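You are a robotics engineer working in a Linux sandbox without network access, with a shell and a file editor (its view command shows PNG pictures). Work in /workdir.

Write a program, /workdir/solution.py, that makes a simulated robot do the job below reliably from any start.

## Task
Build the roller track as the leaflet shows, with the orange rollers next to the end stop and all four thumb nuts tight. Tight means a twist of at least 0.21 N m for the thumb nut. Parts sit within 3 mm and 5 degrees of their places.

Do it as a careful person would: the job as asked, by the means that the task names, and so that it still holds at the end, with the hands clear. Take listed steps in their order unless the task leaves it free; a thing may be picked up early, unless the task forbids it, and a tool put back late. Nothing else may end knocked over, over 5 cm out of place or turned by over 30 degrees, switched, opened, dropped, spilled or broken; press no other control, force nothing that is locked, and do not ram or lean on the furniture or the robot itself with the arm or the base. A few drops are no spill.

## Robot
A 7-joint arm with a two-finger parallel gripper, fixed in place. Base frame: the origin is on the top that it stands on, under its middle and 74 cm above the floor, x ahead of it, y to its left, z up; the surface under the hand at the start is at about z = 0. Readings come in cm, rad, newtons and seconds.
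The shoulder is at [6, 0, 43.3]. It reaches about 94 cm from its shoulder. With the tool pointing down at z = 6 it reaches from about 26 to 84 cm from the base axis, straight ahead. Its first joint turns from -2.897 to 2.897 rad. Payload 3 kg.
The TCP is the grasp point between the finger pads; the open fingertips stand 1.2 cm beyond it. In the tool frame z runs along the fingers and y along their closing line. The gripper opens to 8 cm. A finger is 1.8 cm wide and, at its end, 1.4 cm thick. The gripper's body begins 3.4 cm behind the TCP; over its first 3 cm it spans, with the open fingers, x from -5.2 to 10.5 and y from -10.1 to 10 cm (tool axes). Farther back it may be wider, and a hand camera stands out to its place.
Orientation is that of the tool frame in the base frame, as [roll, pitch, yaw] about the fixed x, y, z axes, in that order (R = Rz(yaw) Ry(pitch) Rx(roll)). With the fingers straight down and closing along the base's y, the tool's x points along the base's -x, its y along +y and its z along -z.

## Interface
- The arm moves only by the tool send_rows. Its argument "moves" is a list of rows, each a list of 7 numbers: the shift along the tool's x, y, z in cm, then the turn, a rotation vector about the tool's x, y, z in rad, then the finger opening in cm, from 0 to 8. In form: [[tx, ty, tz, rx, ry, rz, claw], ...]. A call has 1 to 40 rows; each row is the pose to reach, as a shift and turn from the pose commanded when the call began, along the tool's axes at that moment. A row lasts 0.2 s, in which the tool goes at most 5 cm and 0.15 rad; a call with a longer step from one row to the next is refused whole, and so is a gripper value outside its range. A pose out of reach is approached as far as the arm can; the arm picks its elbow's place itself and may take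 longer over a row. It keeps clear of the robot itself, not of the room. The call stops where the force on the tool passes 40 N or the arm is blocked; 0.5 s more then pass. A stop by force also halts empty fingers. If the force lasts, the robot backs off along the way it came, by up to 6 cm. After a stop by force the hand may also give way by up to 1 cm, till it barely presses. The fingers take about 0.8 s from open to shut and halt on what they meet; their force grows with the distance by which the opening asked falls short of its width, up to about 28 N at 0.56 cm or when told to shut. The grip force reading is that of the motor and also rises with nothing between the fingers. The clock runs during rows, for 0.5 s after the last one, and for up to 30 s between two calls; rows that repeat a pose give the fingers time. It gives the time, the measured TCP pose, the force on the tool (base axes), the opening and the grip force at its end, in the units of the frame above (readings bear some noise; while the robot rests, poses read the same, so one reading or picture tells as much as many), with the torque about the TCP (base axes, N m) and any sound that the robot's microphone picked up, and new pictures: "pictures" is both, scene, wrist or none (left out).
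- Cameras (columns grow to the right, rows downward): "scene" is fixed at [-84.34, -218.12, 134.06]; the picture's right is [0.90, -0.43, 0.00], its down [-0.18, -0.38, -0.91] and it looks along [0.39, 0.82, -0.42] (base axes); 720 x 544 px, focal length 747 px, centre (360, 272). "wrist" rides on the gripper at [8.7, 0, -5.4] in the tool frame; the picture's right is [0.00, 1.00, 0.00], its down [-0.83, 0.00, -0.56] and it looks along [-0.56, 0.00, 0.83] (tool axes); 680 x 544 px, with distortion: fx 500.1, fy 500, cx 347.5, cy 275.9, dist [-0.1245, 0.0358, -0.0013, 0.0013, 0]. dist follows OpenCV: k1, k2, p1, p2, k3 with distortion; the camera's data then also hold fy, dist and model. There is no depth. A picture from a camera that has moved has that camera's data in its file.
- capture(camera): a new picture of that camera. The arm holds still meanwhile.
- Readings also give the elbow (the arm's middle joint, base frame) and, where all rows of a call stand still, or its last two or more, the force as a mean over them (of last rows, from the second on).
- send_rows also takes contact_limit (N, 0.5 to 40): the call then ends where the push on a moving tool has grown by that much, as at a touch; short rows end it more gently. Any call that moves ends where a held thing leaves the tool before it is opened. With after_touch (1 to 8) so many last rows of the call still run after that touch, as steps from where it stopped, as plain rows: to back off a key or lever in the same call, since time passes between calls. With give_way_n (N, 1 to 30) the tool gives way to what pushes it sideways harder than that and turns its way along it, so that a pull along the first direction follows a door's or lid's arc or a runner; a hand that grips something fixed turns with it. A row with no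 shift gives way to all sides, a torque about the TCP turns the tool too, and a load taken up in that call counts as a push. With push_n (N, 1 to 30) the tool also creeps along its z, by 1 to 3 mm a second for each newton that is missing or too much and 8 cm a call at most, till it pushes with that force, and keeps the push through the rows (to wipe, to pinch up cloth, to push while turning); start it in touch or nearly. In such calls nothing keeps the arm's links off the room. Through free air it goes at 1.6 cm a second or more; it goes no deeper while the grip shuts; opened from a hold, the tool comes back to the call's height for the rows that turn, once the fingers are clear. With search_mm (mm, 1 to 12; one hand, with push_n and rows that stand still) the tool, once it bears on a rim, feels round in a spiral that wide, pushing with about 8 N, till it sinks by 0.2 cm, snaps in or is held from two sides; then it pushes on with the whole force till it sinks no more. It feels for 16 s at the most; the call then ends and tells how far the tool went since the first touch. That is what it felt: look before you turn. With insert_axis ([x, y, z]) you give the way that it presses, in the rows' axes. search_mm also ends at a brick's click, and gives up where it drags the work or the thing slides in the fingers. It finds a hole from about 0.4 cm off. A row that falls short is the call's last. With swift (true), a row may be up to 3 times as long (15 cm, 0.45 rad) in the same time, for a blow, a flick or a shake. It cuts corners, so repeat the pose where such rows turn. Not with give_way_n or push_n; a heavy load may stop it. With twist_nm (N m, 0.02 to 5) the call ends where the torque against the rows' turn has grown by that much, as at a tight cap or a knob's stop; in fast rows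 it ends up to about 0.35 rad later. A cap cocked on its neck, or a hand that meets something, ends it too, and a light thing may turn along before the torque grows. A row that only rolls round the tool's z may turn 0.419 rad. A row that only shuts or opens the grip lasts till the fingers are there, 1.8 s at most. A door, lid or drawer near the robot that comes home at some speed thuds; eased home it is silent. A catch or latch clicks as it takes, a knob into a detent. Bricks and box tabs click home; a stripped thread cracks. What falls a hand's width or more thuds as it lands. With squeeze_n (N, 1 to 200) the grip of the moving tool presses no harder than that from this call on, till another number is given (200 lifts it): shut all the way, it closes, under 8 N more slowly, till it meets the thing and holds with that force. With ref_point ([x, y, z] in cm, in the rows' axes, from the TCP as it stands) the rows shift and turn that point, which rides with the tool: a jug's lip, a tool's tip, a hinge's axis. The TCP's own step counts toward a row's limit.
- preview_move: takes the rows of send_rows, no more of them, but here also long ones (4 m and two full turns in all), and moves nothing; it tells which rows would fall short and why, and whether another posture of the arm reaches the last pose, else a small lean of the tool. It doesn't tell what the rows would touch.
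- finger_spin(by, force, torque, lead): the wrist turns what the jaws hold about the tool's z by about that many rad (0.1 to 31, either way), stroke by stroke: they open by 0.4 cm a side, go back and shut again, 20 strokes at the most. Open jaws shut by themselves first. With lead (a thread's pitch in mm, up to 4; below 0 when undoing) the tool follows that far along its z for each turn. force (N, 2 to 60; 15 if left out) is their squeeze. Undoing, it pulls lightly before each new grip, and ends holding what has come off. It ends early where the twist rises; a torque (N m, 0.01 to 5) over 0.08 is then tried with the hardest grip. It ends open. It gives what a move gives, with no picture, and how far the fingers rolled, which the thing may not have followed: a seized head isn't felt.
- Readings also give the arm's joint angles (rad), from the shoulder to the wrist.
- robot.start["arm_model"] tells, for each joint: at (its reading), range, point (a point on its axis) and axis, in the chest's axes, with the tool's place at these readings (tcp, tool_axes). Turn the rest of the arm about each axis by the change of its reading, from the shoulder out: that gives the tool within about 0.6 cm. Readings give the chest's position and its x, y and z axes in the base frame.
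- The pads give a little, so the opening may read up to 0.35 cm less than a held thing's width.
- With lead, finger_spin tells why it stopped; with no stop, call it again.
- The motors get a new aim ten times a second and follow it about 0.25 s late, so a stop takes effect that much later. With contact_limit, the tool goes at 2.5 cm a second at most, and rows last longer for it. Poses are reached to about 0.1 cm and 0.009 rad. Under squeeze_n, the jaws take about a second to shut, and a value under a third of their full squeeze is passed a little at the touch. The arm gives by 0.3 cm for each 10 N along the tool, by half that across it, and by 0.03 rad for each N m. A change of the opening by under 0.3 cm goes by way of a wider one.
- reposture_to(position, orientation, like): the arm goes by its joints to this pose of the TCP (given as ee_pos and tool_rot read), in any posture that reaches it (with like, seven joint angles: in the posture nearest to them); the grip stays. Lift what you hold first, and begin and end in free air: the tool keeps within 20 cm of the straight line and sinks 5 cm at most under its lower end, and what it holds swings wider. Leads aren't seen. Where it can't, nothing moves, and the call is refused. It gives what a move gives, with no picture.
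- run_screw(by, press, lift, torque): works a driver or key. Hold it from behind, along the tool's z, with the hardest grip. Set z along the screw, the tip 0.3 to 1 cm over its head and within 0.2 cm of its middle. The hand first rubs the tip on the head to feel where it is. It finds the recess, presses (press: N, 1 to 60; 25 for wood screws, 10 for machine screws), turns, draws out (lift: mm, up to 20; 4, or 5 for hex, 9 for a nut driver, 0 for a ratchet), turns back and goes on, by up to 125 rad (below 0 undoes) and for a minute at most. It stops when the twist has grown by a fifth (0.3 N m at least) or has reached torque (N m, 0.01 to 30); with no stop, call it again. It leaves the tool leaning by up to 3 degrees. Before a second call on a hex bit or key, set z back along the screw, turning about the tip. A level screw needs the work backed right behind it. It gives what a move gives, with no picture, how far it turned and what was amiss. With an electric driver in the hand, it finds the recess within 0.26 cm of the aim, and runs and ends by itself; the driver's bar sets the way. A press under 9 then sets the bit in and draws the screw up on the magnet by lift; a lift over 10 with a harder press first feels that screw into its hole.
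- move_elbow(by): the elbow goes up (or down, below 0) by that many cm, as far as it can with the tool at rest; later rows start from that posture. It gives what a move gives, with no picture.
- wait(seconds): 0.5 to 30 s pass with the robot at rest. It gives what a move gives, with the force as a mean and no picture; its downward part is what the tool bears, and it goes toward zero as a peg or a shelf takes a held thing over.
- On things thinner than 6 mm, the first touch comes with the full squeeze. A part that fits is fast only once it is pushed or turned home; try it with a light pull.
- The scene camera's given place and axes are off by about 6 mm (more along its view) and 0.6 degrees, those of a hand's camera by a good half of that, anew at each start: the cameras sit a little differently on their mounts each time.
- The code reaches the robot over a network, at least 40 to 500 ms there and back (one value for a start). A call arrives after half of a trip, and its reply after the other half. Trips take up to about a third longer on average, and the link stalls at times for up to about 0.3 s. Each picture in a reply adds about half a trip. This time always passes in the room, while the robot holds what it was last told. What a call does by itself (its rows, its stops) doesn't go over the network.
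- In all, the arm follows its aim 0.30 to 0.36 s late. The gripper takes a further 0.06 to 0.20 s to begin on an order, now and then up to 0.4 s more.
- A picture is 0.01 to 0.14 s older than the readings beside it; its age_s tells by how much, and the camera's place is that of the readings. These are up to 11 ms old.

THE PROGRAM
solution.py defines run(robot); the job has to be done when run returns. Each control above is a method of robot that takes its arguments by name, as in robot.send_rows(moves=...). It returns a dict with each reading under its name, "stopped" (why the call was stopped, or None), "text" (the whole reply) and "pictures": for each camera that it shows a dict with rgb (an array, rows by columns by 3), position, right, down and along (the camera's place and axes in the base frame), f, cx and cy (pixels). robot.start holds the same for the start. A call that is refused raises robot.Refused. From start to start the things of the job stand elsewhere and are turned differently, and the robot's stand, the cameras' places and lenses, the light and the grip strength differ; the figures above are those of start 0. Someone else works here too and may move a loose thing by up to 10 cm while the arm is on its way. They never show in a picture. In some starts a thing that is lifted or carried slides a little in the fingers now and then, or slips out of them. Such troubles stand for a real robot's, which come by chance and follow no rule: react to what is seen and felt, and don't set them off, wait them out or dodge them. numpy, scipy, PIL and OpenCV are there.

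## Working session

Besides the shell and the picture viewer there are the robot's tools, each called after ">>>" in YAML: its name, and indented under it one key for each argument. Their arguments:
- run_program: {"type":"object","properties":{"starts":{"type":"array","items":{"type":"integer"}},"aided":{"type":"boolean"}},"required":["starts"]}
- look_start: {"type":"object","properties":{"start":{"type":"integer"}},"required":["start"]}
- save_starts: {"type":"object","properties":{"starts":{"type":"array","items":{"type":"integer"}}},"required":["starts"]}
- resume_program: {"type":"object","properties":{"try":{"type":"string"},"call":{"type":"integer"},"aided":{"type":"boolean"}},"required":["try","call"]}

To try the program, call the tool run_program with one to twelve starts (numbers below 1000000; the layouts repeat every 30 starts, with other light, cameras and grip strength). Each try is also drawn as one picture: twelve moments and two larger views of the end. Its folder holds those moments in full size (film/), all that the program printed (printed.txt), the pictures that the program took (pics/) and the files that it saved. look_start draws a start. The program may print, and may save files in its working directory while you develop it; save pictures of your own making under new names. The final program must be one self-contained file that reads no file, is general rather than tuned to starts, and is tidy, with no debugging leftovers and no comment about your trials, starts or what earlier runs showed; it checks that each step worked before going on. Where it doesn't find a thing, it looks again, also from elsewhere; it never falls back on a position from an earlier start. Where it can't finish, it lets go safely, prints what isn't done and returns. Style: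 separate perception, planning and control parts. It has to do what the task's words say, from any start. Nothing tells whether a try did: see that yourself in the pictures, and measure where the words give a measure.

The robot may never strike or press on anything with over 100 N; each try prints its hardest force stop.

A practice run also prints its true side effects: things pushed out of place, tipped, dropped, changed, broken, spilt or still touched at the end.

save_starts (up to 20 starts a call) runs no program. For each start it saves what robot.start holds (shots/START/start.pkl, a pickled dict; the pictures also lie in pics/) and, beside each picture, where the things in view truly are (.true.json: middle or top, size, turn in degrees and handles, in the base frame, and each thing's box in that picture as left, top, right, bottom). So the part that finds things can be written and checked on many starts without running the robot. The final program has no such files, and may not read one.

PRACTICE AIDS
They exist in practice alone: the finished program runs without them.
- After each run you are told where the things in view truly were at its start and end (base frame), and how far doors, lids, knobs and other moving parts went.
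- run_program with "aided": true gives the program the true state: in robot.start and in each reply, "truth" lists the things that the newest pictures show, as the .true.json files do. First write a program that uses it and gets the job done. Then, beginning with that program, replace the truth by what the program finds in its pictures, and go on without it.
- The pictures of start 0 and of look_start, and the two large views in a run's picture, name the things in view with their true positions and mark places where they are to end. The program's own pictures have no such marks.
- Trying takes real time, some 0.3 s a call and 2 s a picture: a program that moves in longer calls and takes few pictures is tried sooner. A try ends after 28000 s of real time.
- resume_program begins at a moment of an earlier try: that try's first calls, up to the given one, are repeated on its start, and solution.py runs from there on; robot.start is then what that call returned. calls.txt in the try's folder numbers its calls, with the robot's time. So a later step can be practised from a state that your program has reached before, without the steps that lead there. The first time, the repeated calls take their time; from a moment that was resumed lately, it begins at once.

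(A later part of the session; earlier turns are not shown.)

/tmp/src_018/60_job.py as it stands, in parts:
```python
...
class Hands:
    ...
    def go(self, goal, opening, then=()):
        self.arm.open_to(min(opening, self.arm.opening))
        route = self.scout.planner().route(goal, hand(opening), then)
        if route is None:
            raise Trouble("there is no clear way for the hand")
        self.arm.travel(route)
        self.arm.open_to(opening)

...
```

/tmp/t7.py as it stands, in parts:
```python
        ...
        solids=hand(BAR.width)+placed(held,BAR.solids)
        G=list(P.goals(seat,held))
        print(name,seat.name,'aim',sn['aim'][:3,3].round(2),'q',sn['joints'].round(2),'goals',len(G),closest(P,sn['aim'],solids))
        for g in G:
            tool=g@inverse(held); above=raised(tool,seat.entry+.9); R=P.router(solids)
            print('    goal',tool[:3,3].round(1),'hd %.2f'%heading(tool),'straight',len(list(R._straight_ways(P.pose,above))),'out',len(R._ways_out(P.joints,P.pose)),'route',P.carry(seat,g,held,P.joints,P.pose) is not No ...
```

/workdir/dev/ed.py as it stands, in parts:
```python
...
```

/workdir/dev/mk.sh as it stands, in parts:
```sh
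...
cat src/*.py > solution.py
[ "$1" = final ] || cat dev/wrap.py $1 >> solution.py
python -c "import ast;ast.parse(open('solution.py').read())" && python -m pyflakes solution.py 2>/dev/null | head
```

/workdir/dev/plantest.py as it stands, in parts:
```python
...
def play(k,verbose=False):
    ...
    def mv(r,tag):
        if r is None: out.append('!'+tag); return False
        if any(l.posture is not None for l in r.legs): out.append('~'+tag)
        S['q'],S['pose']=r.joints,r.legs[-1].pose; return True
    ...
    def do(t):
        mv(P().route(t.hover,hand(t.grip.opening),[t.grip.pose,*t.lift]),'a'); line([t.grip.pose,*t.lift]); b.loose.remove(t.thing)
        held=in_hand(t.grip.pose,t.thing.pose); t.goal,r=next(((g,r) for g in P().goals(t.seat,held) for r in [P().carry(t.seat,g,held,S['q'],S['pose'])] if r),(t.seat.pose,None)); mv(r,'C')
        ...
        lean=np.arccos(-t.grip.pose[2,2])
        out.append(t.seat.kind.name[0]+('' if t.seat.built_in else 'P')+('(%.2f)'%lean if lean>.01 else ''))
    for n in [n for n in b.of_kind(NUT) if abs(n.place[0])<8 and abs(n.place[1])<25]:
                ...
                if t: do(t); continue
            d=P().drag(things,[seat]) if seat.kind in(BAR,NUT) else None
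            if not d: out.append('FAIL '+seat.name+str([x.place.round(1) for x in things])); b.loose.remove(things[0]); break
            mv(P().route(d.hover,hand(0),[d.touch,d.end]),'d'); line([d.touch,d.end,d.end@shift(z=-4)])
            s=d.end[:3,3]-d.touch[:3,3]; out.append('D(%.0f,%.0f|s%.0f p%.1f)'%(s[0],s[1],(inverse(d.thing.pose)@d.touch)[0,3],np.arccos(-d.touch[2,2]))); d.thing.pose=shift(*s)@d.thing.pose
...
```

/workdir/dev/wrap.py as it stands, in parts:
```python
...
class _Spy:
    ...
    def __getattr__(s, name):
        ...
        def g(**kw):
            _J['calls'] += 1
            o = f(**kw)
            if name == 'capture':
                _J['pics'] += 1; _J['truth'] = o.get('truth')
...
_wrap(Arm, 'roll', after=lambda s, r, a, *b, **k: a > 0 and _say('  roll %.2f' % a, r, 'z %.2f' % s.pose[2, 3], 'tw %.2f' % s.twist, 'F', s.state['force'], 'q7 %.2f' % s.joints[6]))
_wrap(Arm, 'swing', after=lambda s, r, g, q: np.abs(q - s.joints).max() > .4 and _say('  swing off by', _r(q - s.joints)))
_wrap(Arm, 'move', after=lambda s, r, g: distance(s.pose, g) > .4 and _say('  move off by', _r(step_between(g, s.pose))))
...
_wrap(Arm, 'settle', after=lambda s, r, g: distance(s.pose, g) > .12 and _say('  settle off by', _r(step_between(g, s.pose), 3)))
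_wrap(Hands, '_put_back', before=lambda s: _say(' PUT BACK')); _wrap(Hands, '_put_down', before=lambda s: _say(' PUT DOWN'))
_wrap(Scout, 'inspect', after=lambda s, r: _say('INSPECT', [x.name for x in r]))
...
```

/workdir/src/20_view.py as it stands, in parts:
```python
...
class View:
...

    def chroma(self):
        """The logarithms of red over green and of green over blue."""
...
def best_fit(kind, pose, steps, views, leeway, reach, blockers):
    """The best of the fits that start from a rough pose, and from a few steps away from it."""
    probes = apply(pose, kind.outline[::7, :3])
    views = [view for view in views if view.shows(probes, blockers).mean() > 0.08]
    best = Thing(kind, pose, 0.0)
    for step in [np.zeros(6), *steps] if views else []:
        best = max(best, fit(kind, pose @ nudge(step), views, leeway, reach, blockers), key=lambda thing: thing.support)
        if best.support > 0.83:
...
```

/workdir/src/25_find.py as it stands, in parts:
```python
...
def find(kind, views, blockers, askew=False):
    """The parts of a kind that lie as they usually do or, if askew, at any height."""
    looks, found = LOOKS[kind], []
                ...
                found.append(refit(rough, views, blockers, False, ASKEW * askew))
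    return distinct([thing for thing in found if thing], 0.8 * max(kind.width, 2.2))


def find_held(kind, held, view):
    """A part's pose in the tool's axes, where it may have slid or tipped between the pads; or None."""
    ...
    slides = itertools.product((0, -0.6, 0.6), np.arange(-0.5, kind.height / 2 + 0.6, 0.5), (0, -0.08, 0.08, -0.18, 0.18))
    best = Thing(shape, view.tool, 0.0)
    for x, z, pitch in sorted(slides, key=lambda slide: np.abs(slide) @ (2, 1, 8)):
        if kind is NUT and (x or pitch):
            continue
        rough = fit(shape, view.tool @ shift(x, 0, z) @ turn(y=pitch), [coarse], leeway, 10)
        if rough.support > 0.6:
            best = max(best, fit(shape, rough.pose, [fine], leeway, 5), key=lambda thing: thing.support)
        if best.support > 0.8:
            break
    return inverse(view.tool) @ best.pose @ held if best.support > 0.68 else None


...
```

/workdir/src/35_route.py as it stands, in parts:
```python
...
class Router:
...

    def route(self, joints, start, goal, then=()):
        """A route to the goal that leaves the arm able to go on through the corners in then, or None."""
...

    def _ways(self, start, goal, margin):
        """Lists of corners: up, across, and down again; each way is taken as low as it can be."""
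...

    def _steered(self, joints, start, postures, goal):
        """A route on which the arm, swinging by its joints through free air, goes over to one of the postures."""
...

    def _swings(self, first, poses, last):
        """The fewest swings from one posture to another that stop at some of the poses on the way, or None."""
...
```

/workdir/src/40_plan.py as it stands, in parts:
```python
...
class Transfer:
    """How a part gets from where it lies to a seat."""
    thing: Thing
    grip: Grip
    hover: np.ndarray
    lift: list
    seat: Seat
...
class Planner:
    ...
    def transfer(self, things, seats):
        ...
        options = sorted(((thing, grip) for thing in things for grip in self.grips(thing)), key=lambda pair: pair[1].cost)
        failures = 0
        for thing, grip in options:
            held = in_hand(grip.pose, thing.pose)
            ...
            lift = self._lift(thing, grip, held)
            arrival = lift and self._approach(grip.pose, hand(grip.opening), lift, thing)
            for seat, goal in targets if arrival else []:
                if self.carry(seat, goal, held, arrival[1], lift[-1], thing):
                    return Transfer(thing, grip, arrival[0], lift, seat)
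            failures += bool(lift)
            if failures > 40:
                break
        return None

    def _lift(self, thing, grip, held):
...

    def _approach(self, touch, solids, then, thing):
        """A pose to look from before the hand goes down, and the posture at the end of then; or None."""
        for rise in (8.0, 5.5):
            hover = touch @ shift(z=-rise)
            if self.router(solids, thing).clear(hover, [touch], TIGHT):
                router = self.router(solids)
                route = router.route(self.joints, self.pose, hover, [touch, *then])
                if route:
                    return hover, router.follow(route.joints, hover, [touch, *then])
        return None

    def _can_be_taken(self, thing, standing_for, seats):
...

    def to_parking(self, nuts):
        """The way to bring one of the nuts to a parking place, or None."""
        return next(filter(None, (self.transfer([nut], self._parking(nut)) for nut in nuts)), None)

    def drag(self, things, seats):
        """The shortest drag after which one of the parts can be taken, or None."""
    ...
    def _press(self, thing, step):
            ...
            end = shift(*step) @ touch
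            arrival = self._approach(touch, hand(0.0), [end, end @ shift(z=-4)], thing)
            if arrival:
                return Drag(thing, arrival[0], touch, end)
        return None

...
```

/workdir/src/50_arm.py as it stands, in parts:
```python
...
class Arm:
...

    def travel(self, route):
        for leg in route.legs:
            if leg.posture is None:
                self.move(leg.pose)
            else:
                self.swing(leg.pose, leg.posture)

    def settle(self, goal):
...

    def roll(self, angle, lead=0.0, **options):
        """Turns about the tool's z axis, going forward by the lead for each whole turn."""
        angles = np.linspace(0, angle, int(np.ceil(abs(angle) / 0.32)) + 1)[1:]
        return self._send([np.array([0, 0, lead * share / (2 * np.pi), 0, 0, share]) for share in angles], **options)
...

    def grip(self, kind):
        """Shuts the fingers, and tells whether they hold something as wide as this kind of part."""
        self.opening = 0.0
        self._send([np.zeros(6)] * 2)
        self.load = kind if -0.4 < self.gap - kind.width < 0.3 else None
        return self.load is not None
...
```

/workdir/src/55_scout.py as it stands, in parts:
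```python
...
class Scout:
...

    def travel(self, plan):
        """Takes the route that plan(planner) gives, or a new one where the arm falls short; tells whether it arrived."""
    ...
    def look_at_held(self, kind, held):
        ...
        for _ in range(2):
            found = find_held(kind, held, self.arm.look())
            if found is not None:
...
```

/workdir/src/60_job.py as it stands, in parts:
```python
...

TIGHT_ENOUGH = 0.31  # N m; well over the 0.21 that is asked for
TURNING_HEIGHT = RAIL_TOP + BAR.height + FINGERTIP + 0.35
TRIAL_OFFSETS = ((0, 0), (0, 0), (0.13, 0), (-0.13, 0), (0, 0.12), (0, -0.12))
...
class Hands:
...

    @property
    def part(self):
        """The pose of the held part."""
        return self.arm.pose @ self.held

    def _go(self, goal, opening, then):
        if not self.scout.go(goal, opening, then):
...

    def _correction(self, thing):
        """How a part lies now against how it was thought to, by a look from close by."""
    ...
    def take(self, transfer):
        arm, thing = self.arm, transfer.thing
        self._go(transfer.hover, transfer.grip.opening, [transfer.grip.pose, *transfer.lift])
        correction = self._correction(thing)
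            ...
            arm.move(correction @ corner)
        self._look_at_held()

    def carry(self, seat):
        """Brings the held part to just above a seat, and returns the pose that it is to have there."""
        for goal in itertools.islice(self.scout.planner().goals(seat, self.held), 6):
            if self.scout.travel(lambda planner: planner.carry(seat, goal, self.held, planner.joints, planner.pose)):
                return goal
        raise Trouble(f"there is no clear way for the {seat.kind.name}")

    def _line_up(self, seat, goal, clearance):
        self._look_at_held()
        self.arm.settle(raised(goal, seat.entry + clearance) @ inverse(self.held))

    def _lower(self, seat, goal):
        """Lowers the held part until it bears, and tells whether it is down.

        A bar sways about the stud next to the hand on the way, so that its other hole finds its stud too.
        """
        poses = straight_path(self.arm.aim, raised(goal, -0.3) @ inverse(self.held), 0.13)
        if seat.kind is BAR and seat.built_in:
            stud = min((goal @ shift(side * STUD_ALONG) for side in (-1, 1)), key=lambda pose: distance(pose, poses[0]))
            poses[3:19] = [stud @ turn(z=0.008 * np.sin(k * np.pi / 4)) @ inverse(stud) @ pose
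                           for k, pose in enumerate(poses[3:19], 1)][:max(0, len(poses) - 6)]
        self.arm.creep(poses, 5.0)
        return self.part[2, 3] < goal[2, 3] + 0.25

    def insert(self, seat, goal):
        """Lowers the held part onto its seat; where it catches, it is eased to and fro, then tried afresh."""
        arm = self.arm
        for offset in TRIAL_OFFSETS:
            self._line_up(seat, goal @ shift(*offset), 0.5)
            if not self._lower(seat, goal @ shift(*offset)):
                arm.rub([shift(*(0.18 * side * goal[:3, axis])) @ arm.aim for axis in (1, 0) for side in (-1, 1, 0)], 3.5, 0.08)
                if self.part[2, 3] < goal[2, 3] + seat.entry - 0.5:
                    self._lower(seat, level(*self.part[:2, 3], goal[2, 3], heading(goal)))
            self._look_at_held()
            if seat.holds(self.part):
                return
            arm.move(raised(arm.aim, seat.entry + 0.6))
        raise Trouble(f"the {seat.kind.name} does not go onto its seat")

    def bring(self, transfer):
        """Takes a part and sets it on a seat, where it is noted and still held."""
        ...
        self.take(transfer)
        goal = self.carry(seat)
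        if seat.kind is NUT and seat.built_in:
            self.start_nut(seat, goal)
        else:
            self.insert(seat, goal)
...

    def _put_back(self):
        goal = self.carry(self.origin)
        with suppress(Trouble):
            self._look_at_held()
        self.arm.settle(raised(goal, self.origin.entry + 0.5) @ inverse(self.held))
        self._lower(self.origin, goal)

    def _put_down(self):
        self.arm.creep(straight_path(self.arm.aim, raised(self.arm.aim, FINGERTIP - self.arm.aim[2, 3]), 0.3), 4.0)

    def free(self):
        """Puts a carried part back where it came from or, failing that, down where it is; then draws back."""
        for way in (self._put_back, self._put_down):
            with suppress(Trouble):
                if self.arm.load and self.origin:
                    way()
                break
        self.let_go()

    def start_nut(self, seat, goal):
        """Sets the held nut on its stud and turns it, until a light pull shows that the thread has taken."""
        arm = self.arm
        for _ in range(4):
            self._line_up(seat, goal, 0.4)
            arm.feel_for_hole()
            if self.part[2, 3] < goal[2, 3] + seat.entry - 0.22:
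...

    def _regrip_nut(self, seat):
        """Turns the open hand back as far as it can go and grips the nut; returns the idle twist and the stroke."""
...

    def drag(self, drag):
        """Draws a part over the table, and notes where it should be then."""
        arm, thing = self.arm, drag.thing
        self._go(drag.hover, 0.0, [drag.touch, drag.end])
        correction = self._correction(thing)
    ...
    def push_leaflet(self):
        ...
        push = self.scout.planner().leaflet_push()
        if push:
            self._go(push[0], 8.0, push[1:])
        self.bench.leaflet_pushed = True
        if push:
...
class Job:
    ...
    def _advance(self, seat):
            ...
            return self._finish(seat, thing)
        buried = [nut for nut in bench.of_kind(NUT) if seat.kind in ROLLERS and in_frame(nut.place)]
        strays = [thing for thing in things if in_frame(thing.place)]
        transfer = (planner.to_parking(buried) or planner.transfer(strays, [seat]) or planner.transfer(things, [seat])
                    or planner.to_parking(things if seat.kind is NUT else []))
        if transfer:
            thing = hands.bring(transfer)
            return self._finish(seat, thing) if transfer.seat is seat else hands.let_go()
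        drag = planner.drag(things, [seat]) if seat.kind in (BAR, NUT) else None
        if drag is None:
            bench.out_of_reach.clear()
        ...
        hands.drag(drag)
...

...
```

```bash
cd /workdir; cat > /tmp/e2.py <<'E'
import sys; sys.path.insert(0,'/workdir/dev')
from ed import sub
# ---------- planner
sub('40','''    def goals(self, seat, held, without=None):''','''    def goals(self, seat, held, without=None, margin=0.25):''')
sub('40','''for rise in (0.1, 1, 2, 3, 4)], solids).min() > TIGHT''','''for rise in (0.1, 1, 2, 3, 4)], solids).min() > margin''')
sub('40','''    def stroke(self, pose, solids, most):
        """How far the tool can roll from a pose, up to the given angle in its direction."""
        router, joints, angle = self.router(solids), self.joints, 0.0
        while abs(angle) < abs(most):
            here, angle = pose @ turn(z=angle), angle + np.copysign(0.3, most)
            there = pose @ turn(z=angle)''','''    def stroke(self, nut, most):
        """How far the tool can roll about a nut, up to the given angle in its direction."""
        router, joints, angle = self.router(hand(release_opening(NUT)), nut), self.joints, 0.0
        while abs(angle) < abs(most):
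            here, angle = self.pose @ turn(z=angle), angle + np.copysign(0.3, most)
            there = self.pose @ turn(z=angle)''')
sub('40','''@dataclass
class Transfer:''','''def way_in(seat, goal):
    """The poses of a part from just above its seat to a little below it."""
    top, bottom = raised(goal, seat.entry + 0.5), raised(goal, -0.3)
    if seat.kind is STOP and seat.built_in:
        # One corner goes in first, well clear of the slot's end; that end then guides the other corner in.
        corner = shift(-STOP_SIZE[0] / 2, 0, -STOP.height / 2)
        top, *corners = [goal @ corner @ shift(inward, 0, seat.entry - depth) @ turn(y=-tilt) @ inverse(corner)
                         for inward, depth, tilt in ((0.3, -0.5, 0.05), (0.3, 0.5, 0.05), (-0.11, 0.6, 0.05),
                                                     (-0.11, 0.8, 0.0), (0.0, 1.2, 0.0))]
        return [top, *along(top, [*corners, bottom], 0.13)]
    return [top, *straight_path(top, bottom, 0.13)]


@dataclass
class Transfer:''')
E
python /tmp/e2.py; sed -i "s/'straight',len(list(R._straight_ways(P.pose,above))),'out',len(R._ways_out(P.joints,P.pose)),'route',P.carry(seat,g,held,P.joints,P.pose) is not None/'route',(lambda r:r and ''.join('s' if l.posture is not None else '-' for l in r.legs))(P.carry(seat,g,held,P.joints,P.pose)),'%.1fs'%(time.time()-t0)/; s/tool=g@inverse(held); above/t0=time.time(); tool=g@inverse(held); above/; s/G=list(P.goals(seat,held))/G=list(P.goals(seat,held,None,-.15))/" /tmp/t7.py;  OMP_NUM_THREADS=1 python /tmp/t7.py 2>&1 | cut -c1-200
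```

```text
021_start4 guide bar on the near rail aim [-14.78  21.71   5.07] q [ 0.41  0.7   0.55  2.78  0.95 -0.43  1.5 ] goals 2 [(0.4, 0, 0, [-47.7, 4.9, 8.4]), (0.4, 1, 0, [-47.7, 4.9, 8.4])]
    goal [-8.7 13.   6.8] hd 1.57 route --- 0.0s [[0.4, 0.5, 0.3, 2.6, 2.4, -0.2, -0.3], [0.7, 0.4, 0.0, 2.8, 1.6, -0.0, 0.7], [0.5, 0.5, -0.3, 2.6, -2.4, -0.2, -2.0], [0.2, 0.4, 0.5, 2.8, 1.4, -0.2, 
    goal [ -8.7 -13.    6.8] hd -1.57 route None 1.8s [[-0.4, 0.5, -0.3, 2.5, -2.4, -0.2, 0.2], [-0.6, 0.5, 0.2, 2.5, 2.6, -0.2, 1.7], [-0.8, 0.4, -0.0, 2.8, -1.6, -0.0, -0.8], [-0.2, 0.4, 0.0, 2.8, 1
021_start1 guide bar on the near rail aim [-14.13  11.21   5.06] q [ 1.17  0.62 -0.15  2.56 -0.38 -0.06 -3.18] goals 2 [(1.69, 9, 7, [-8.5, 0.0, 2.5]), (1.82, 10, 7, [-8.5, 0.0, 2.5])]
    goal [-8.7  9.9  6.8] hd 1.57 route --- 0.0s [[0.5, 0.5, 0.3, 2.5, -0.7, 0.2, -3.3], [1.6, 0.5, -0.5, 2.5, 0.9, 0.3, 1.8]]
    goal [-8.7 -9.9  6.8] hd -1.57 route None 2.4s [[0.8, 0.4, 0.0, 2.8, 1.6, 0.0, -2.4], [0.2, 0.4, -0.0, 2.7, -1.6, -0.0, 0.3], [0.6, 0.5, -0.2, 2.6, -2.3, -0.2, 1.1], [0.3, 0.4, 0.4, 2.9, 0.8, -0.2
021_start13 end stop in its slot aim [ -1.51 -21.61  10.39] q [-0.84  0.42  0.33  2.71 -1.36  0.13  0.82] goals 2 [(-2.31, 12, 7, [-8.5, 0.0, 2.5]), (3.0, 0, 0, [-47.6, -10.1, 8.4])]
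    goal [ -1.4 -21.7  10.7] hd -3.14 route None 0.0s [[-0.2, 0.2, -0.0, 2.8, -0.1, 0.4, -0.1]]
    goal [  1.4 -21.7  10.7] hd 0.00 route None 0.0s [[-0.3, 0.4, -0.1, 2.5, -2.4, -0.2, -1.1], [-0.5, 0.3, -0.0, 2.6, -1.9, -0.1, -1.7], [0.0, 0.3, 0.0, 2.7, 1.8, -0.0, 1.4], [-0.4, 0.4, 0.4, 2.5, 2.
021_start13 guide bar on the near rail aim [-19.44  13.16   5.14] q [ 1.61  0.64 -0.2   2.52  2.11  0.06  0.81] goals 2 [(1.37, 12, 5, [0.0, 0.0, -5.0]), (1.73, 2, 0, [-47.6, -10.1, 8.4])]
    goal [-8.7 13.1  7. ] hd 1.57 route -ss- 0.1s [[1.5, 0.4, -0.4, 2.6, 0.9, 0.2, 1.8], [0.4, 0.4, 0.2, 2.7, -0.8, 0.2, -3.3], [0.6, 0.7, 0.4, 2.2, 2.5, -0.4, -0.1], [1.2, 0.7, -0.5, 2.2, -2.6, -0.4,
    goal [ -8.7 -13.1   7. ] hd -1.57 route None 1.7s [[-0.2, 0.4, -0.1, 2.7, -2.2, -0.1, 0.4], [0.2, 0.3, 0.1, 2.8, 1.9, 0.0, -3.2], [1.4, 0.6, -0.9, 2.9, 1.8, 0.5, -2.8]]
021_start12 guide bar on the far rail aim [-17.68  11.46   5.36] q [ 0.51  0.6  -0.12  2.59  2.07  0.07  0.67] goals 2 [(2.41, 0, 12, [-8.7, 16.1, 6.4]), (2.49, 1, 12, [-8.7, 16.1, 6.4])]
    goal [ 8.7 11.5  7.1] hd 1.57 route -ss- 0.1s [[0.0, 0.6, -0.3, 2.3, 0.5, 0.3, 1.7], [-1.1, 0.7, 0.7, 2.3, -1.0, 0.5, -3.5]]
    goal [  8.7 -11.5   7.1] hd -1.57 route -ssss- 0.7s [[-0.9, 0.5, 0.1, 2.5, -0.1, 0.2, -1.5], [-0.6, 0.5, -0.1, 2.5, 0.4, 0.2, -1.9]]
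021_start12 guide bar on the far rail aim [-17.86  11.35   4.88] q [ 0.6   0.64 -0.2   2.55  2.38  0.08  0.4 ] goals 2 [(2.09, 12, 5, [0.0, 0.0, -5.0]), (2.31, 6, 44, [-23.5, -6.1, 0.8])]
    goal [ 8.7 11.4  6.7] hd 1.57 route -ss- 0.2s [[0.1, 0.6, -0.3, 2.3, 0.5, 0.3, 1.7], [-1.1, 0.7, 0.7, 2.3, -1.0, 0.5, -3.5]]
    goal [  8.7 -11.4   6.7] hd -1.57 route None 2.9s [[-0.7, 0.5, -0.0, 2.5, 0.3, 0.2, -1.9], [-1.1, 0.5, 0.2, 2.5, -0.3, 0.2, -1.4], [-0.4, 0.5, -0.3, 2.5, 0.7, 0.2, -2.2]]
021_start20 guide bar on the far rail aim [-0.53 -8.11 14.88] q [-0.61  0.43  0.48  2.4   2.56 -0.33  1.88] goals 2 [(3.0, 0, 0, [-47.7, 4.9, 8.4]), (3.0, 1, 0, [-47.7, 4.9, 8.4])]
    goal [  8.7 -11.6   6.5] hd -1.57 route None 0.3s [[-0.4, 0.5, 0.1, 2.5, -0.2, 0.2, -1.7], [-0.1, 0.5, -0.1, 2.5, 0.4, 0.2, -2.1]]
    goal [ 8.7 11.6  6.5] hd 1.57 route None 0.8s [[0.4, 0.5, -0.1, 2.5, 0.2, 0.2, 1.6]]
021_start20 guide bar on the far rail aim [ -6.89 -12.63  15.  ] q [-0.92  0.31  0.61  2.62  2.4  -0.19  1.9 ] goals 2 [(3.0, 0, 0, [-47.7, 4.9, 8.4]), (3.0, 1, 0, [-47.7, 4.9, 8.4])]
    goal [  8.7 -11.6   7. ] hd -1.57 route None 0.3s [[-0.4, 0.5, 0.1, 2.5, 0.0, 0.2, -1.9], [-0.1, 0.5, -0.1, 2.5, 0.5, 0.2, -2.2]]
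    goal [ 8.7 11.6  7. ] hd 1.58 route None 0.8s [[0.6, 0.5, -0.2, 2.5, 0.3, 0.2, 1.7]]
```

```bash
cd /workdir; cat > /tmp/e3.py <<'E'
import sys; sys.path.insert(0,'/workdir/dev')
from ed import sub
s=open('/workdir/src/35_route.py').read()
a=s.index('    def route(self, joints, start, goal, then=()):'); b=s.index('    def _ways(self')
s=s[:a]+'''    def routes(self, joints, start, goal, then=()):
        """Routes to the goal that leave the arm able to go on through the corners in then, the best first."""
        postures = self.kinematics.postures(goal, joints)
        postures = [posture for posture in postures if self.follow(posture, goal, then) is not None]
        if not postures or self.shuns([goal]) or self.space.room([goal], self.solids)[0] < TIGHT:
            return
        plain = self._plain(joints, start, goal, then)
        if plain and (self.kinematics.is_tidy(plain.joints) or np.abs(plain.joints - joints).max() < 0.3):
            yield plain
            plain = None
        leaving = list(itertools.islice(self._ways_out(joints, start), 2))
        yield from filter(None, (self._steered(leaving, posture, goal) for posture in postures[:4]))
        if plain:
            yield plain

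    def route(self, *ends):
        return next(self.routes(*ends), None)

'''+s[b:]
a=s.index('    def _steered(self'); b=s.index('    def _swings(self')
s=s[:a]+'''    def _steered(self, leaving, posture, goal):
        """A route on which the arm leaves by one of some ways and, swinging in free air, goes over to a posture."""
        arriving = itertools.islice(self._ways_out(posture, goal), 2)
        for (out, first), (back, last) in zip(itertools.cycle(leaving), arriving):
            for corners in self._ways(out[-1], back[-1], WIDE):
                swings = self._swings(first, along(out[-1], corners, 2.5)[::-3][::-1], last)
                if swings:
                    return Route([*map(Leg, out), *swings, *map(Leg, [*back[:-1], goal])], posture)
        return None

'''+s[b:]
open('/workdir/src/35_route.py','w').write(s)

sub('40','''    grip: Grip
    hover: np.ndarray
    lift: list''','''    grip: Grip
    approach: Route
    lift: list''')
sub('40','''    thing: Thing
    hover: np.ndarray
    touch''','''    thing: Thing
    approach: Route
    touch''')
sub('40','''            arrival = lift and self._approach(grip.pose, hand(grip.opening), lift, thing)
            for seat, goal in targets if arrival else []:
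                if self.carry(seat, goal, held, arrival[1], lift[-1], thing):
                    return Transfer(thing, grip, arrival[0], lift, seat)
            failures += bool(lift)
            if failures > 40:
                break
        return None
''','''            for approach, joints in self._approaches(grip.pose, hand(grip.opening), lift, thing) if lift else []:
                for seat, goal in targets:
                    if self.carry(seat, goal, held, joints, lift[-1], thing):
                        return Transfer(thing, grip, approach, lift, seat)
                    effort += 4
            effort += bool(lift)
            if effort > 100:
                break
        return None
''')
sub('40','''        failures = 0
''','''        effort = 0
''')
sub('40','''    def _approach(self, touch, solids, then, thing):
        """A pose to look from before the hand goes down, and the posture at the end of then; or None."""
        for rise in (8.0, 5.5):
            hover = touch @ shift(z=-rise)
            if self.router(solids, thing).clear(hover, [touch], TIGHT):
                router = self.router(solids)
                route = router.route(self.joints, self.pose, hover, [touch, *then])
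                if route:
                    return hover, router.follow(route.joints, hover, [touch, *then])
        return None
''','''    def _approaches(self, touch, solids, then, thing):
        """Routes to a pose to look from before the hand goes down, each with the posture at the end of then."""
        router = self.router(solids)
        for rise in (8.0, 5.5):
            hover = touch @ shift(z=-rise)
            if self.router(solids, thing).clear(hover, [touch], TIGHT):
                for route in router.routes(self.joints, self.pose, hover, [touch, *then]):
                    yield route, router.follow(route.joints, hover, [touch, *then])
''')
sub('40','''            arrival = self._approach(touch, hand(0.0), [end, end @ shift(z=-4)], thing)
            if arrival:
                return Drag(thing, arrival[0], touch, end)
''','''            for approach, _ in self._approaches(touch, hand(0.0), [end, end @ shift(z=-4)], thing):
                return Drag(thing, approach, touch, end)
''')
sub('dev/plantest.py',"mv(P().route(t.hover,hand(t.grip.opening),[t.grip.pose,*t.lift]),'a')","mv(t.approach,'a')")
sub('dev/plantest.py',"mv(P().route(d.hover,hand(0),[d.touch,d.end]),'d')","mv(d.approach,'d')")
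sub('dev/plantest.py',"out.append('~'+tag)","out.append('~'*sum(l.posture is not None for l in r.legs)+tag)")
sub('dev/plantest.py',"+('(%.2f)'%lean","+('F' if abs(S['q'][4])>1.5 else '')+('(%.2f)'%lean")
E
python /tmp/e3.py; (OMP_NUM_THREADS=1 python /tmp/t3.py $(seq 0 14) > /tmp/p1.txt 2>&1 & sleep 1; OMP_NUM_THREADS=1 python /tmp/t3.py $(seq 15 29) > /tmp/p2.txt 2>&1; wait); cat /tmp/p1.txt /tmp/p2.txt | cut -c1-200
```

```text
0 s s s s s s s o o e ~d D(-1,3|s-0 p0.0) ~a ~~C g(0.07) D(0,9|s-18 p0.0) ~~a ~C g ~a ~C t 10s
1 s s s s s s s o o ~a e ~~~L ~~C g D(-2,0|s-0 p0.0) g(0.13) t t t t 12s
2 s s s s s s s o o ~a e ~~~L g D(-3,0|s0 p0.0) g(0.13) t t t tP(0.25) ~~C t 12s
3 s s s s s s s o o e ~~a ~~C g(0.07) ~d D(-2,0|s-0 p0.0) ~a ~C gF(0.13) ~~~a t t ~~a tF FAIL thumb nut on the right near stud[array([-22.8,  21.8,   0.8])] 31s
4 tP s s s s s s s o o e ~~a ~~~C g ~d D(-3,3|s4 p0.0) ~~a gF ~a t ~~C t t tP(0.50) t 8s
5 s s s s s s s o o e ~~a ~~C g ~~a g(0.07) ~C t ~~a ~~C t t ~~C tF 10s
6 s s s s s s s o o e D(2,-6|s-14 p0.6) ~~a ~~C g ~~d D(-4,-6|s18 p0.0) ~~a ~C gF ~~a t t tP(0.25) t 16s
7 tP s s s s s s s o o e ~a ~~C g ~d D(0,3|s0 p0.0) ~a ~~C g(0.13) ~a ~C t t 6s
8 s s s s s s s o o e ~d D(-3,0|s-0 p0.0) ~a ~~C g(0.13) D(0,6|s-18 p0.0) ~a g t t 11s
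9 tP(0.25) s s s s s s s o o e D(0,-9|s-14 p0.6) ~~a ~~C g ~d D(-4,-3|s4 p0.0) ~a ~C gF(0.13) ~~a t t ~C t ~~C t 17s
10 tP s s s s s s s o o e g g(0.07) t t ~~a ~C tF ~~a tP(0.50) ~~~C t 7s
11 s s s s s s s o o e D(0,3|s-18 p0.0) ~a ~~C g ~d D(0,9|s0 p0.0) D(0,3|s0 p0.0) D(-1,0|s0 p0.0) ~a ~C gF(0.07) ~~a ~C t 15s
12 s s s s s s s o o e ~~a ~~C g(0.07) ~~a ~~C g ~C t t t ~a ~C tPF(0.50) ~~C tF 12s
13 tP s s s s s s s o o ~a ~~C e ~~L ~~a g ~d D(-4,3|s0 p0.0) ~a ~~C g ~~a ~~C t t t ~~C tF 8s
14 s s s s s s s o o ~a ~~C e ~~L g ~d D(-2,0|s0 p0.0) ~a g(0.13) ~C t t t tP(0.25) t 13s
15 s s s s s s s o o e ~d D(-4,-3|s11 p0.0) ~a g(0.13) D(0,9|s-18 p0.6) ~~a ~C gF ~a t t 13s
16 s s s s s s s o o ~a ~~C e ~~L g D(-2,0|s0 p0.0) g(0.07) t !line t t tP(0.25) ~~C tF 11s
17 s s s s s s s o o e ~~d D(0,-3|s18 p0.0) ~~C g ~d D(0,-3|s11 p0.0) ~a ~C gF t ~~a ~~C t t tP(0.25) t 9s
18 s s s s s s s o o ~a ~~C e ~~L g(0.13) ~d D(-1,0|s0 p0.0) ~a g t t !line t t 10s
19 tP s s s s s s s o o ~a ~~C e ~~L ~~a ~~C g(0.07) ~d D(-2,0|s-0 p0.0) ~a g(0.07) ~C t !line t t ~~~C tF 11s
20 tP s s s s s s s o o e ~~~d D(-1,-6|s14 p0.0) ~~~a ~~C g(0.07) ~d D(-6,-3|s4 p0.0) ~a ~C gF(0.07) t t ~C t ~~C t 13s
21 tP s s s s s s s o o e D(0,3|s-18 p0.0) ~a ~~C g D(-6,0|s18 p0.3) ~~a ~C gF ~~a t t ~~a ~C tF 12s
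22 s s s s s s s o o ~a ~~C e ~~L g ~d D(-3,0|s0 p0.0) ~a ~~C g(0.13) ~~a ~C t t t 9s
23 s s s s s s s o o ~a e ~~~L g ~a g(0.13) t t t tP(0.25) ~~C t 9s
24 tP(0.25) s s s s s s s o o ~a e ~~~L g D(-2,0|s-0 p0.0) g(0.13) t t ~~C t 7s
25 s s s s s s s o o e ~~a g ~~a ~~C g(0.07) ~~a ~C t 3s
26 tP s s s s s s s o o e g ~a ~C gF(0.07) ~~a ~~C t ~~a t 6s
27 tP s s s s s s s o o ~a ~~C e ~~L g ~d D(-3,3|s0 p0.0) ~a ~C g ~~a ~C t ~~a ~~C t t ~~C tF 8s
28 tP s s s s s s s o o e ~~d D(0,-6|s18 p0.0) ~~C g D(0,6|s-18 p0.0) D(-1,0|s-11 p0.0) ~C gF ~a t ~~C t 13s
29 tP s s s s s s s o o e ~~d D(0,6|s-18 p0.0) ~~a ~~C g ~d D(-4,-3|s14 p0.0) ~~a ~C gF(0.07) t ~~a ~~C t 17s
```

```bash
cd /workdir; cat > /tmp/e4.py <<'E'
import sys; sys.path.insert(0,'/workdir/dev')
from ed import sub
# ---------- perception
sub('25','''def find_held(kind, held, view):''','''def find_held(kind, held, view, blockers):''')
sub('25','''    best = Thing(shape, view.tool, 0.0)
    for x, z, pitch''','''    best, best_score = None, 0.62
    for x, z, pitch''')
sub('25','''[coarse], leeway, 10)
        if rough.support > 0.6:
            best = max(best, fit(shape, rough.pose, [fine], leeway, 5), key=lambda thing: thing.support)
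        if best.support > 0.8:
            break
    return inverse(view.tool) @ best.pose @ held if best.support > 0.68 else None
''','''[coarse], leeway, 10, blockers)
        if rough.support > 0.6:
            found = fit(shape, rough.pose, [fine], leeway, 5, blockers)
            score = found.support - 0.04 * np.abs(step_between(view.tool, found.pose)) @ (1, 1, 1, 8, 8, 8)
            if score > best_score:
                best, best_score = inverse(view.tool) @ found.pose @ held, score
        if best_score > 0.78:
            break
    return best
''')
sub('25','''    """The parts of a kind that lie as they usually do or, if askew, at any height."""''','''    """The parts of a kind that lie as they usually do or, if askew, at any height that two views agree on."""''')
sub('25','''    return distinct([thing for thing in found if thing], 0.8 * max(kind.width, 2.2))
''','''    found = [thing for thing in found if thing and sum(view.covers(thing, blockers) > 0.3 for view in views) > askew]
    return distinct(found, 0.8 * max(kind.width, 2.2))
''')
sub('20','''    def chroma(self):''','''    def covers(self, thing, blockers):
        """The share of a thing that is in sight."""
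        return self.shows(apply(thing.pose, thing.kind.outline[::7, :3]), blockers).mean()

    def chroma(self):''')
sub('20','''    probes = apply(pose, kind.outline[::7, :3])
    views = [view for view in views if view.shows(probes, blockers).mean() > 0.08]
    best = Thing(kind, pose, 0.0)
''','''    best = Thing(kind, pose, 0.0)
    views = [view for view in views if view.covers(best, blockers) > 0.08]
''')
sub('55','''find_held(kind, held, self.arm.look())''','''find_held(kind, held, self.arm.look(), self.bench.blockers())''')
# ---------- arm
sub('50','''    @property
    def push(self):
        """The force with which the tool pushes along its own z axis."""
        return -float(np.dot(self.state["force"], pose_of(self.state)[:3, 2]))

''','')
sub('50','''    def roll(self, angle, lead=0.0, **options):
        """Turns about the tool's z axis, going forward by the lead for each whole turn."""
        angles = np.linspace(0, angle, int(np.ceil(abs(angle) / 0.32)) + 1)[1:]''','''    def roll(self, angle, pace=0.32, lead=0.0, **options):
        """Turns about the tool's z axis, going forward by the lead for each whole turn."""
        angles = np.linspace(0, angle, int(np.ceil(abs(angle) / pace)) + 1)[1:]''')
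sub('50','''    def grip(self, kind):''','''    def grip(self, kind, squeeze=200.0):''')
sub('50','''        self._send([np.zeros(6)] * 2)
''','''        self._send([np.zeros(6)] * 2, squeeze_n=squeeze)
''')
sub('50','''    def travel(self, route):
        for leg in route.legs:
            if leg.posture is None:
                self.move(leg.pose)
            else:
                self.swing(leg.pose, leg.posture)
''','''    def travel(self, route, opening):
        """Takes a route; the fingers open no wider than they are to end."""
        self.open_to(min(opening, self.opening))
        self.follow(route)
        self.open_to(opening)

    def follow(self, route):
        for leg in route.legs:
            if leg.posture is None:
                self.move(leg.pose)
            else:
                self.swing(leg.pose, leg.posture)
''')
sub('50','''    def travel(self, route, opening):
        """Takes a route; the fingers open no wider than they are to end."""
        self.open_to(min(opening, self.opening))
        self.follow(route)
        self.open_to(opening)

    def follow(self, route):
        for leg in route.legs:
            if leg.posture is None:
                self.move(leg.pose)
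            else:
                self.swing(leg.pose, leg.posture)
''','''    def travel(self, route, opening=None):
        """Takes a route; an empty hand ends with the given opening, and is no wider on the way."""
        if not self.load:
            self.open_to(min(opening, self.opening))
        for leg in route.legs:
            if leg.posture is None:
                self.move(leg.pose)
            else:
                self.swing(leg.pose, leg.posture)
        if not self.load:
            self.open_to(opening)
''')
# ---------- scout
sub('55','''    def travel(self, plan):''','''    def travel(self, plan, opening=None):''')
sub('55','''self.arm.travel(route)''','''self.arm.travel(route, opening)''')
sub('55','''        self.arm.open_to(min(opening, self.arm.opening))
        arrived = self.travel(lambda planner: planner.route(goal, hand(opening), then))
        if arrived:
            self.arm.open_to(opening)
        return arrived
''','''        return self.travel(lambda planner: planner.route(goal, hand(opening), then), opening)
''')
# ---------- hands
s=open('/workdir/src/60_job.py').read()
def cut(a,b,new):
    global s
    i=s.index(a); j=s.index(b,i); s=s[:i]+new+s[j:]
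cut('TIGHT_ENOUGH =','TURNING_HEIGHT','''TIGHT_TWIST = 0.28  # N m; above the 0.21 that is asked for by more than the readings' noise
TIGHTENING_STEP = 0.09
''')
cut('    def _go(self','    def _correction','')
s=s.replace("self._go(transfer.hover, transfer.grip.opening, [transfer.grip.pose, *transfer.lift])","arm.travel(transfer.approach, transfer.grip.opening)")
s=s.replace("self._go(drag.hover, 0.0, [drag.touch, drag.end])","arm.travel(drag.approach, 0.0)")
s=s.replace('''        if push:
            self._go(push[0], 8.0, push[1:])
''','''        if push and not self.scout.go(push[0], 8.0, push[1:]):
            raise OutOfReach(push[0])
''')
cut('    def carry(self','    def bring(self','''    def carry(self, seat):
        """Brings the held part to just above a seat, and returns the pose that it is to have there; or None."""
        for goal in itertools.islice(self.scout.planner().goals(seat, self.held, margin=-0.15), 6):
            if self.scout.travel(lambda planner: planner.carry(seat, goal, self.held, planner.joints, planner.pose)):
                return goal
        return None

    def _lower(self, poses, limit=6.0):
        """Takes the held part slowly through some poses until it bears, and tells whether it is about down."""
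        tools = [pose @ inverse(self.held) for pose in poses]
        self.arm.settle(tools[0])
        self.arm.creep(tools[1:], limit)
        return self.part[2, 3] < poses[-1][2, 3] + 0.55

    def _ease_in(self, seat, goal):
        """Eases a part that has caught to and fro under a light push, and lowers it further if it then sinks."""
        arm = self.arm
        arm.rub([shift(*(0.18 * side * goal[:3, axis])) @ arm.aim for axis in (1, 0) for side in (-1, 1, 0)], 3.5, 0.08)
        if self.part[2, 3] < goal[2, 3] + seat.entry - 0.5:
            bottom = level(*self.part[:2, 3], goal[2, 3] - 0.3, heading(goal))
            arm.creep(straight_path(arm.aim, bottom @ inverse(self.held), 0.13), 6.0)

    def insert(self, seat, goal):
        """Lowers the held part onto its seat; where it catches, it is lifted and tried afresh."""
        arm = self.arm
        for offset in TRIAL_OFFSETS:
            self._look_at_held()
            if seat.built_in and abs(self.held[2, 0]) > 0.15:
                raise Trouble(f"the {seat.kind.name} has tipped in the fingers")
            if not self._lower(way_in(seat, goal @ shift(*offset), arm.aim)) and seat.kind is not STOP:
                self._ease_in(seat, goal)
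            self._look_at_held()
            if seat.holds(self.part):
                return
            arm.move(raised(arm.aim, goal[2, 3] + seat.entry + 0.9 - self.part[2, 3] + 8 * abs(self.part[2, 0])))
        raise Trouble(f"the {seat.kind.name} does not go onto its seat")

''')
s=s.replace('''        goal = self.carry(seat)
        if seat.kind is NUT''','''        goal = self.carry(seat)
        if goal is None:
            raise OutOfReach(transfer.grip.pose)
        if seat.kind is NUT''')
cut('    def _put_back(self','    def start_nut','''    def _put_back(self):
        """Sets the held part down where it came from, and tells whether there was a way."""
        goal = self.carry(self.origin)
        if goal is None:
            return False
        with suppress(Trouble):
            self._look_at_held()
        self._lower(way_in(self.origin, goal, self.arm.aim), 12.0)
        self.bench.loose.append(Thing(self.origin.kind, goal))
        return True

    def free(self):
        """Puts a carried part back where it came from or, failing that, down where it is; then draws back."""
        arm = self.arm
        with suppress(Trouble):
            if arm.load and self.origin and self._put_back():
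                self.origin = None
        with suppress(Trouble):
            if arm.load and self.origin:
                arm.creep(straight_path(arm.aim, raised(arm.aim, FINGERTIP - arm.aim[2, 3]), 0.3), 4.0)
        self.let_go()

''')
s=s.replace('''            self._line_up(seat, goal, 0.4)
''','''            self._look_at_held()
            arm.settle(raised(goal, seat.entry + 0.4) @ inverse(self.held))
''')
cut('    def _regrip_nut','    def drag(self','''    def _regrip_nut(self, seat, nut):
        """Turns the open hand back as far as it can go and grips the nut; returns how far it can then turn."""
        arm = self.arm
        arm.open_to(release_opening(NUT))
        arm.move(pointing_down(*seat.pose[:2, 3], TURNING_HEIGHT, heading(arm.aim)))
        back = self.scout.planner().stroke(nut, -LONGEST_STROKE)
        if back:
            arm.roll(back)
        arm.settle(pointing_down(*seat.pose[:2, 3], TURNING_HEIGHT, heading(arm.aim)))
        if not arm.grip(NUT, 28.0):
            raise Trouble("the thumb nut is not on its stud")
        stroke = self.scout.planner().stroke(nut, LONGEST_STROKE)
        if stroke < 0.5:
            raise Trouble("the hand has no room to turn the thumb nut")
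        return stroke

    def tighten_nut(self, seat, nut):
        """Runs a nut down in long strokes and, once it is snug, in small steps until the twist is enough."""
        arm, turned, snug = self.arm, 0.0, False
        if not arm.load:
            poses = [pointing_down(*nut.place[:2], TURNING_HEIGHT, yaw) for yaw in np.pi * np.array([1.0, 0.5, 1.5, 0.0])]
            if not any(self.scout.go(raised(pose, 3.0), release_opening(NUT), [pose]) for pose in poses):
                raise Trouble("the hand cannot get at the thumb nut")
        while turned < 2.5 * 2 * np.pi * seat.entry / THREAD_PITCH:
            stroke = self._regrip_nut(seat, nut)
            turned += stroke
            if not snug:
                snug = arm.roll(stroke, 0.25, THREAD_PITCH, twist_nm=0.2) or arm.twist > 0.12
                continue
            twists = [0.0]
            for _ in range(min(20, int(stroke / TIGHTENING_STEP))):
                arm.roll(TIGHTENING_STEP)
                twists.append(arm.twist)
                if min(twists[-2:]) > TIGHT_TWIST or twists[-1] > TIGHT_TWIST + 0.07:
                    return
            snug = max(twists[-8:]) > 0.12
        raise Trouble("the thumb nut does not get tight")

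''')
cut('        buried = [nut','    def _finish','''        buried = [nut for nut in bench.of_kind(NUT) if seat.kind in ROLLERS and in_frame(nut.place)]
        strays = [thing for thing in things if in_frame(thing.place)]
        step = (planner.rescue(buried) or planner.transfer(strays, [seat]) or planner.transfer(things, [seat])
                or planner.rescue(things, [seat]))
        if isinstance(step, Transfer):
            thing = hands.bring(step)
            return self._finish(seat, thing) if step.seat is seat else hands.let_go()
        if step is None:
            bench.out_of_reach.clear()
            raise Trouble(f"the hand cannot get at a {seat.kind.name}")
        hands.drag(step)
        bench.loose.remove(step.thing)
        return self.scout.search(step.thing.place)

''')
open('/workdir/src/60_job.py','w').write(s)
sub('40','''def way_in(seat, goal):
    """The poses of a part from just above its seat to a little below it."""
    top, bottom = raised(goal, seat.entry + 0.5), raised(goal, -0.3)
''','''def way_in(seat, goal, tool):
    """The poses of a part from just above its seat to a little below it."""
    top, bottom = raised(goal, seat.entry + 0.5), raised(goal, -0.3)
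    poses = [top, *straight_path(top, bottom, 0.13)]
''')
sub('40','''        return [top, *along(top, [*corners, bottom], 0.13)]
    return [top, *straight_path(top, bottom, 0.13)]
''','''        poses = [top, *along(top, [*corners, bottom], 0.13)]
    if seat.kind is BAR and seat.built_in:
        # The bar sways about the stud next to the hand, so that its other hole finds its stud too.
        stud = min((goal @ shift(side * STUD_ALONG) for side in (-1, 1)), key=lambda pose: distance(pose, tool))
        poses[4:20] = [stud @ turn(z=0.008 * np.sin(k * np.pi / 4)) @ inverse(stud) @ pose
                       for k, pose in enumerate(poses[4:20], 1)]
    return poses
''')
sub('40','''    def to_parking(self, nuts):
        """The way to bring one of the nuts to a parking place, or None."""
        return next(filter(None, (self.transfer([nut], self._parking(nut)) for nut in nuts)), None)

    def drag(self, things, seats):''','''    def rescue(self, things, seats=()):
        """A way to get one of the parts out of an awkward place: a nut is parked; else a nut or a bar is dragged."""
        for nut in (thing for thing in things if thing.kind is NUT):
            parking = self._parking(nut)
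            transfer = self.transfer([nut], parking)
            if transfer:
                return transfer
            seats = [*seats, *parking[:1]]
        return self._drag([thing for thing in things if thing.kind in (NUT, BAR)], seats)

    def _drag(self, things, seats):''')
sub('dev/plantest.py','P().drag(','P()._drag(')
E
python /tmp/e4.py && sed -n '/def insert/,/def bring/p' src/60_job.py | head -3
```

```text
    def insert(self, seat, goal):
        """Lowers the held part onto its seat; where it catches, it is lifted and tried afresh."""
        arm = self.arm
```

```bash
cd /workdir; python - <<'E'
import sys; sys.path.insert(0,'/workdir/dev')
from ed import sub
sub('dev/wrap.py',"; _wrap(Hands, '_put_down', before=lambda s: _say(' PUT DOWN'))","")
sub('dev/wrap.py',"            o = f(**kw)\n","""            try: o = f(**kw)
            except s.Refused as e:
                _say('  REFUSED', name, str(e)[:300], _r(_J['job'].arm.joints), _r(kw.get('like', 0))); _snap('refused', kw=kw); raise
""")
sub('dev/wrap.py',"_wrap(Hands, '_put_back'","_wrap(Hands, 'carry', after=lambda s, r, seat: r is None and (_snap('trouble', what='no clear way'), _say('  !! no clear way')))\n_wrap(Arm, 'travel', before=lambda s, r, *a: any(l.posture is not None for l in r.legs) and _say('  steer', ''.join('-' if l.posture is None else 's' for l in r.legs), _r(s.joints, 1), _r(r.joints, 1)))\n_wrap(Hands, '_put_back'")
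sub('dev/wrap.py',"np.abs(q - s.joints).max() > .4 and","np.abs(q - s.joints).max() > .2 and")
E
cat > /tmp/t9.py <<'E'
import sys; sys.path.insert(0,'/workdir/dev')
from replay import *
KEY={'steel roller':'steel','orange roller':'brake','end stop':'stop','guide bar':'bar','thumb nut':'nut'}
out={}
for name in sys.argv[1:]:
    R=Run(name)
    for sn in R.snaps:
        if sn['tag']!='held': continue
        n=sn['pics']+1
        if n not in R.pics: continue
        v=R.view(n); k=KINDS[sn['kind']]; t0=time.time()
        r=find_held(k,sn['before'],v,R.bench(sn).blockers())
        T=[t[1] for t in R.truth(n,KEY[k.name])]
        if r is None: print(name,n,k.name,'NONE'); continue
        if not T: continue
        p=(v.tool@r)[:3,3]; e=p-min(T,key=lambda t:np.linalg.norm(t-p))-[0,0,.12]
        out.setdefault(k.name,[]).append(e)
        if np.abs(e).max()>.22: print(name,n,k.name,'err',e.round(2),'d',step_between(sn['before'],r).round(2))
for k,e in out.items(): print(k,len(e),np.median(e,0),np.median(np.abs(e),0),np.percentile(np.abs(e),90,axis=0))
E
(OMP_NUM_THREADS=1 python /tmp/t9.py 021_start12 021_start9 021_start1 > /tmp/p1.txt 2>&1 & sleep 1; OMP_NUM_THREADS=1 python /tmp/t9.py 021_start13 021_start4 021_start20 > /tmp/p2.txt 2>&1; wait); cat /tmp/p1.txt /tmp/p2.txt
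```

```text
021_start12 74 end stop err [ 0.18  0.06 -0.58] d [-0.07 -0.01 -0.12 -0.    0.22 -0.  ]
021_start12 75 end stop err [ 0.71  0.05 -0.35] d [-0.05  0.01  0.28  0.    0.04 -0.  ]
021_start12 76 end stop err [ 0.74  0.03 -0.35] d [ 0.04 -0.   -0.19  0.   -0.03 -0.  ]
021_start12 77 end stop err [0.47 0.08 0.1 ] d [-0.   -0.    0.02 -0.    0.    0.  ]
021_start12 78 end stop err [0.31 0.08 0.35] d [-0.19  0.01  0.18 -0.    0.03  0.  ]
021_start12 79 end stop err [-0.51  0.01  0.93] d [-0.84 -0.02  0.62  0.    0.11 -0.  ]
021_start12 80 end stop err [-0.59 -0.01  0.75] d [ 0.05 -0.   -0.11 -0.   -0.02  0.  ]
021_start12 81 end stop err [-0.58 -0.04  0.63] d [ 0.04  0.01 -0.17 -0.   -0.02  0.  ]
021_start12 82 end stop err [-0.35 -0.01  0.73] d [ 0.2  -0.01  0.07 -0.   -0.01  0.  ]
021_start12 83 end stop err [-0.62  0.02  1.13] d [-0.42  0.01  0.96  0.    0.14 -0.  ]
021_start12 84 end stop err [-0.73 -0.02  0.9 ] d [-0.02 -0.01 -0.23  0.   -0.01 -0.  ]
021_start12 85 end stop err [-0.04 -0.73  1.02] d [-0.01 -0.03  0.16  0.    0.05 -0.  ]
steel roller 46 [0.03 0.02 0.01] [0.03 0.02 0.03] [0.07 0.06 0.06]
orange roller 12 [ 0.02 -0.    0.05] [0.02 0.02 0.05] [0.04 0.05 0.07]
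end stop 20 [-0.03  0.01  0.1 ] [0.24 0.03 0.35] [0.72 0.08 0.94]
guide bar 30 [0.   0.01 0.02] [0.03 0.02 0.04] [0.07 0.05 0.08]
thumb nut 31 [ 0.04  0.03 -0.04] [0.04 0.03 0.06] [0.08 0.07 0.11]
021_start13 82 end stop NONE
thumb nut 20 [0.   0.01 0.08] [0.04 0.02 0.08] [0.07 0.07 0.15]
steel roller 69 [0.02 0.02 0.03] [0.02 0.03 0.03] [0.06 0.08 0.07]
orange roller 20 [0.02 0.01 0.05] [0.03 0.04 0.05] [0.06 0.06 0.11]
end stop 11 [0.   0.01 0.05] [0.03 0.03 0.05] [0.06 0.08 0.12]
guide bar 33 [ 0.02 -0.    0.02] [0.03 0.02 0.04] [0.06 0.07 0.11]
```

```bash
cd /workdir; sh dev/mk.sh; python -c "import ast;ast.parse(open('solution.py').read())"; python -m pyflakes solution.py 2>/dev/null | head
```

```text
(no output)
```

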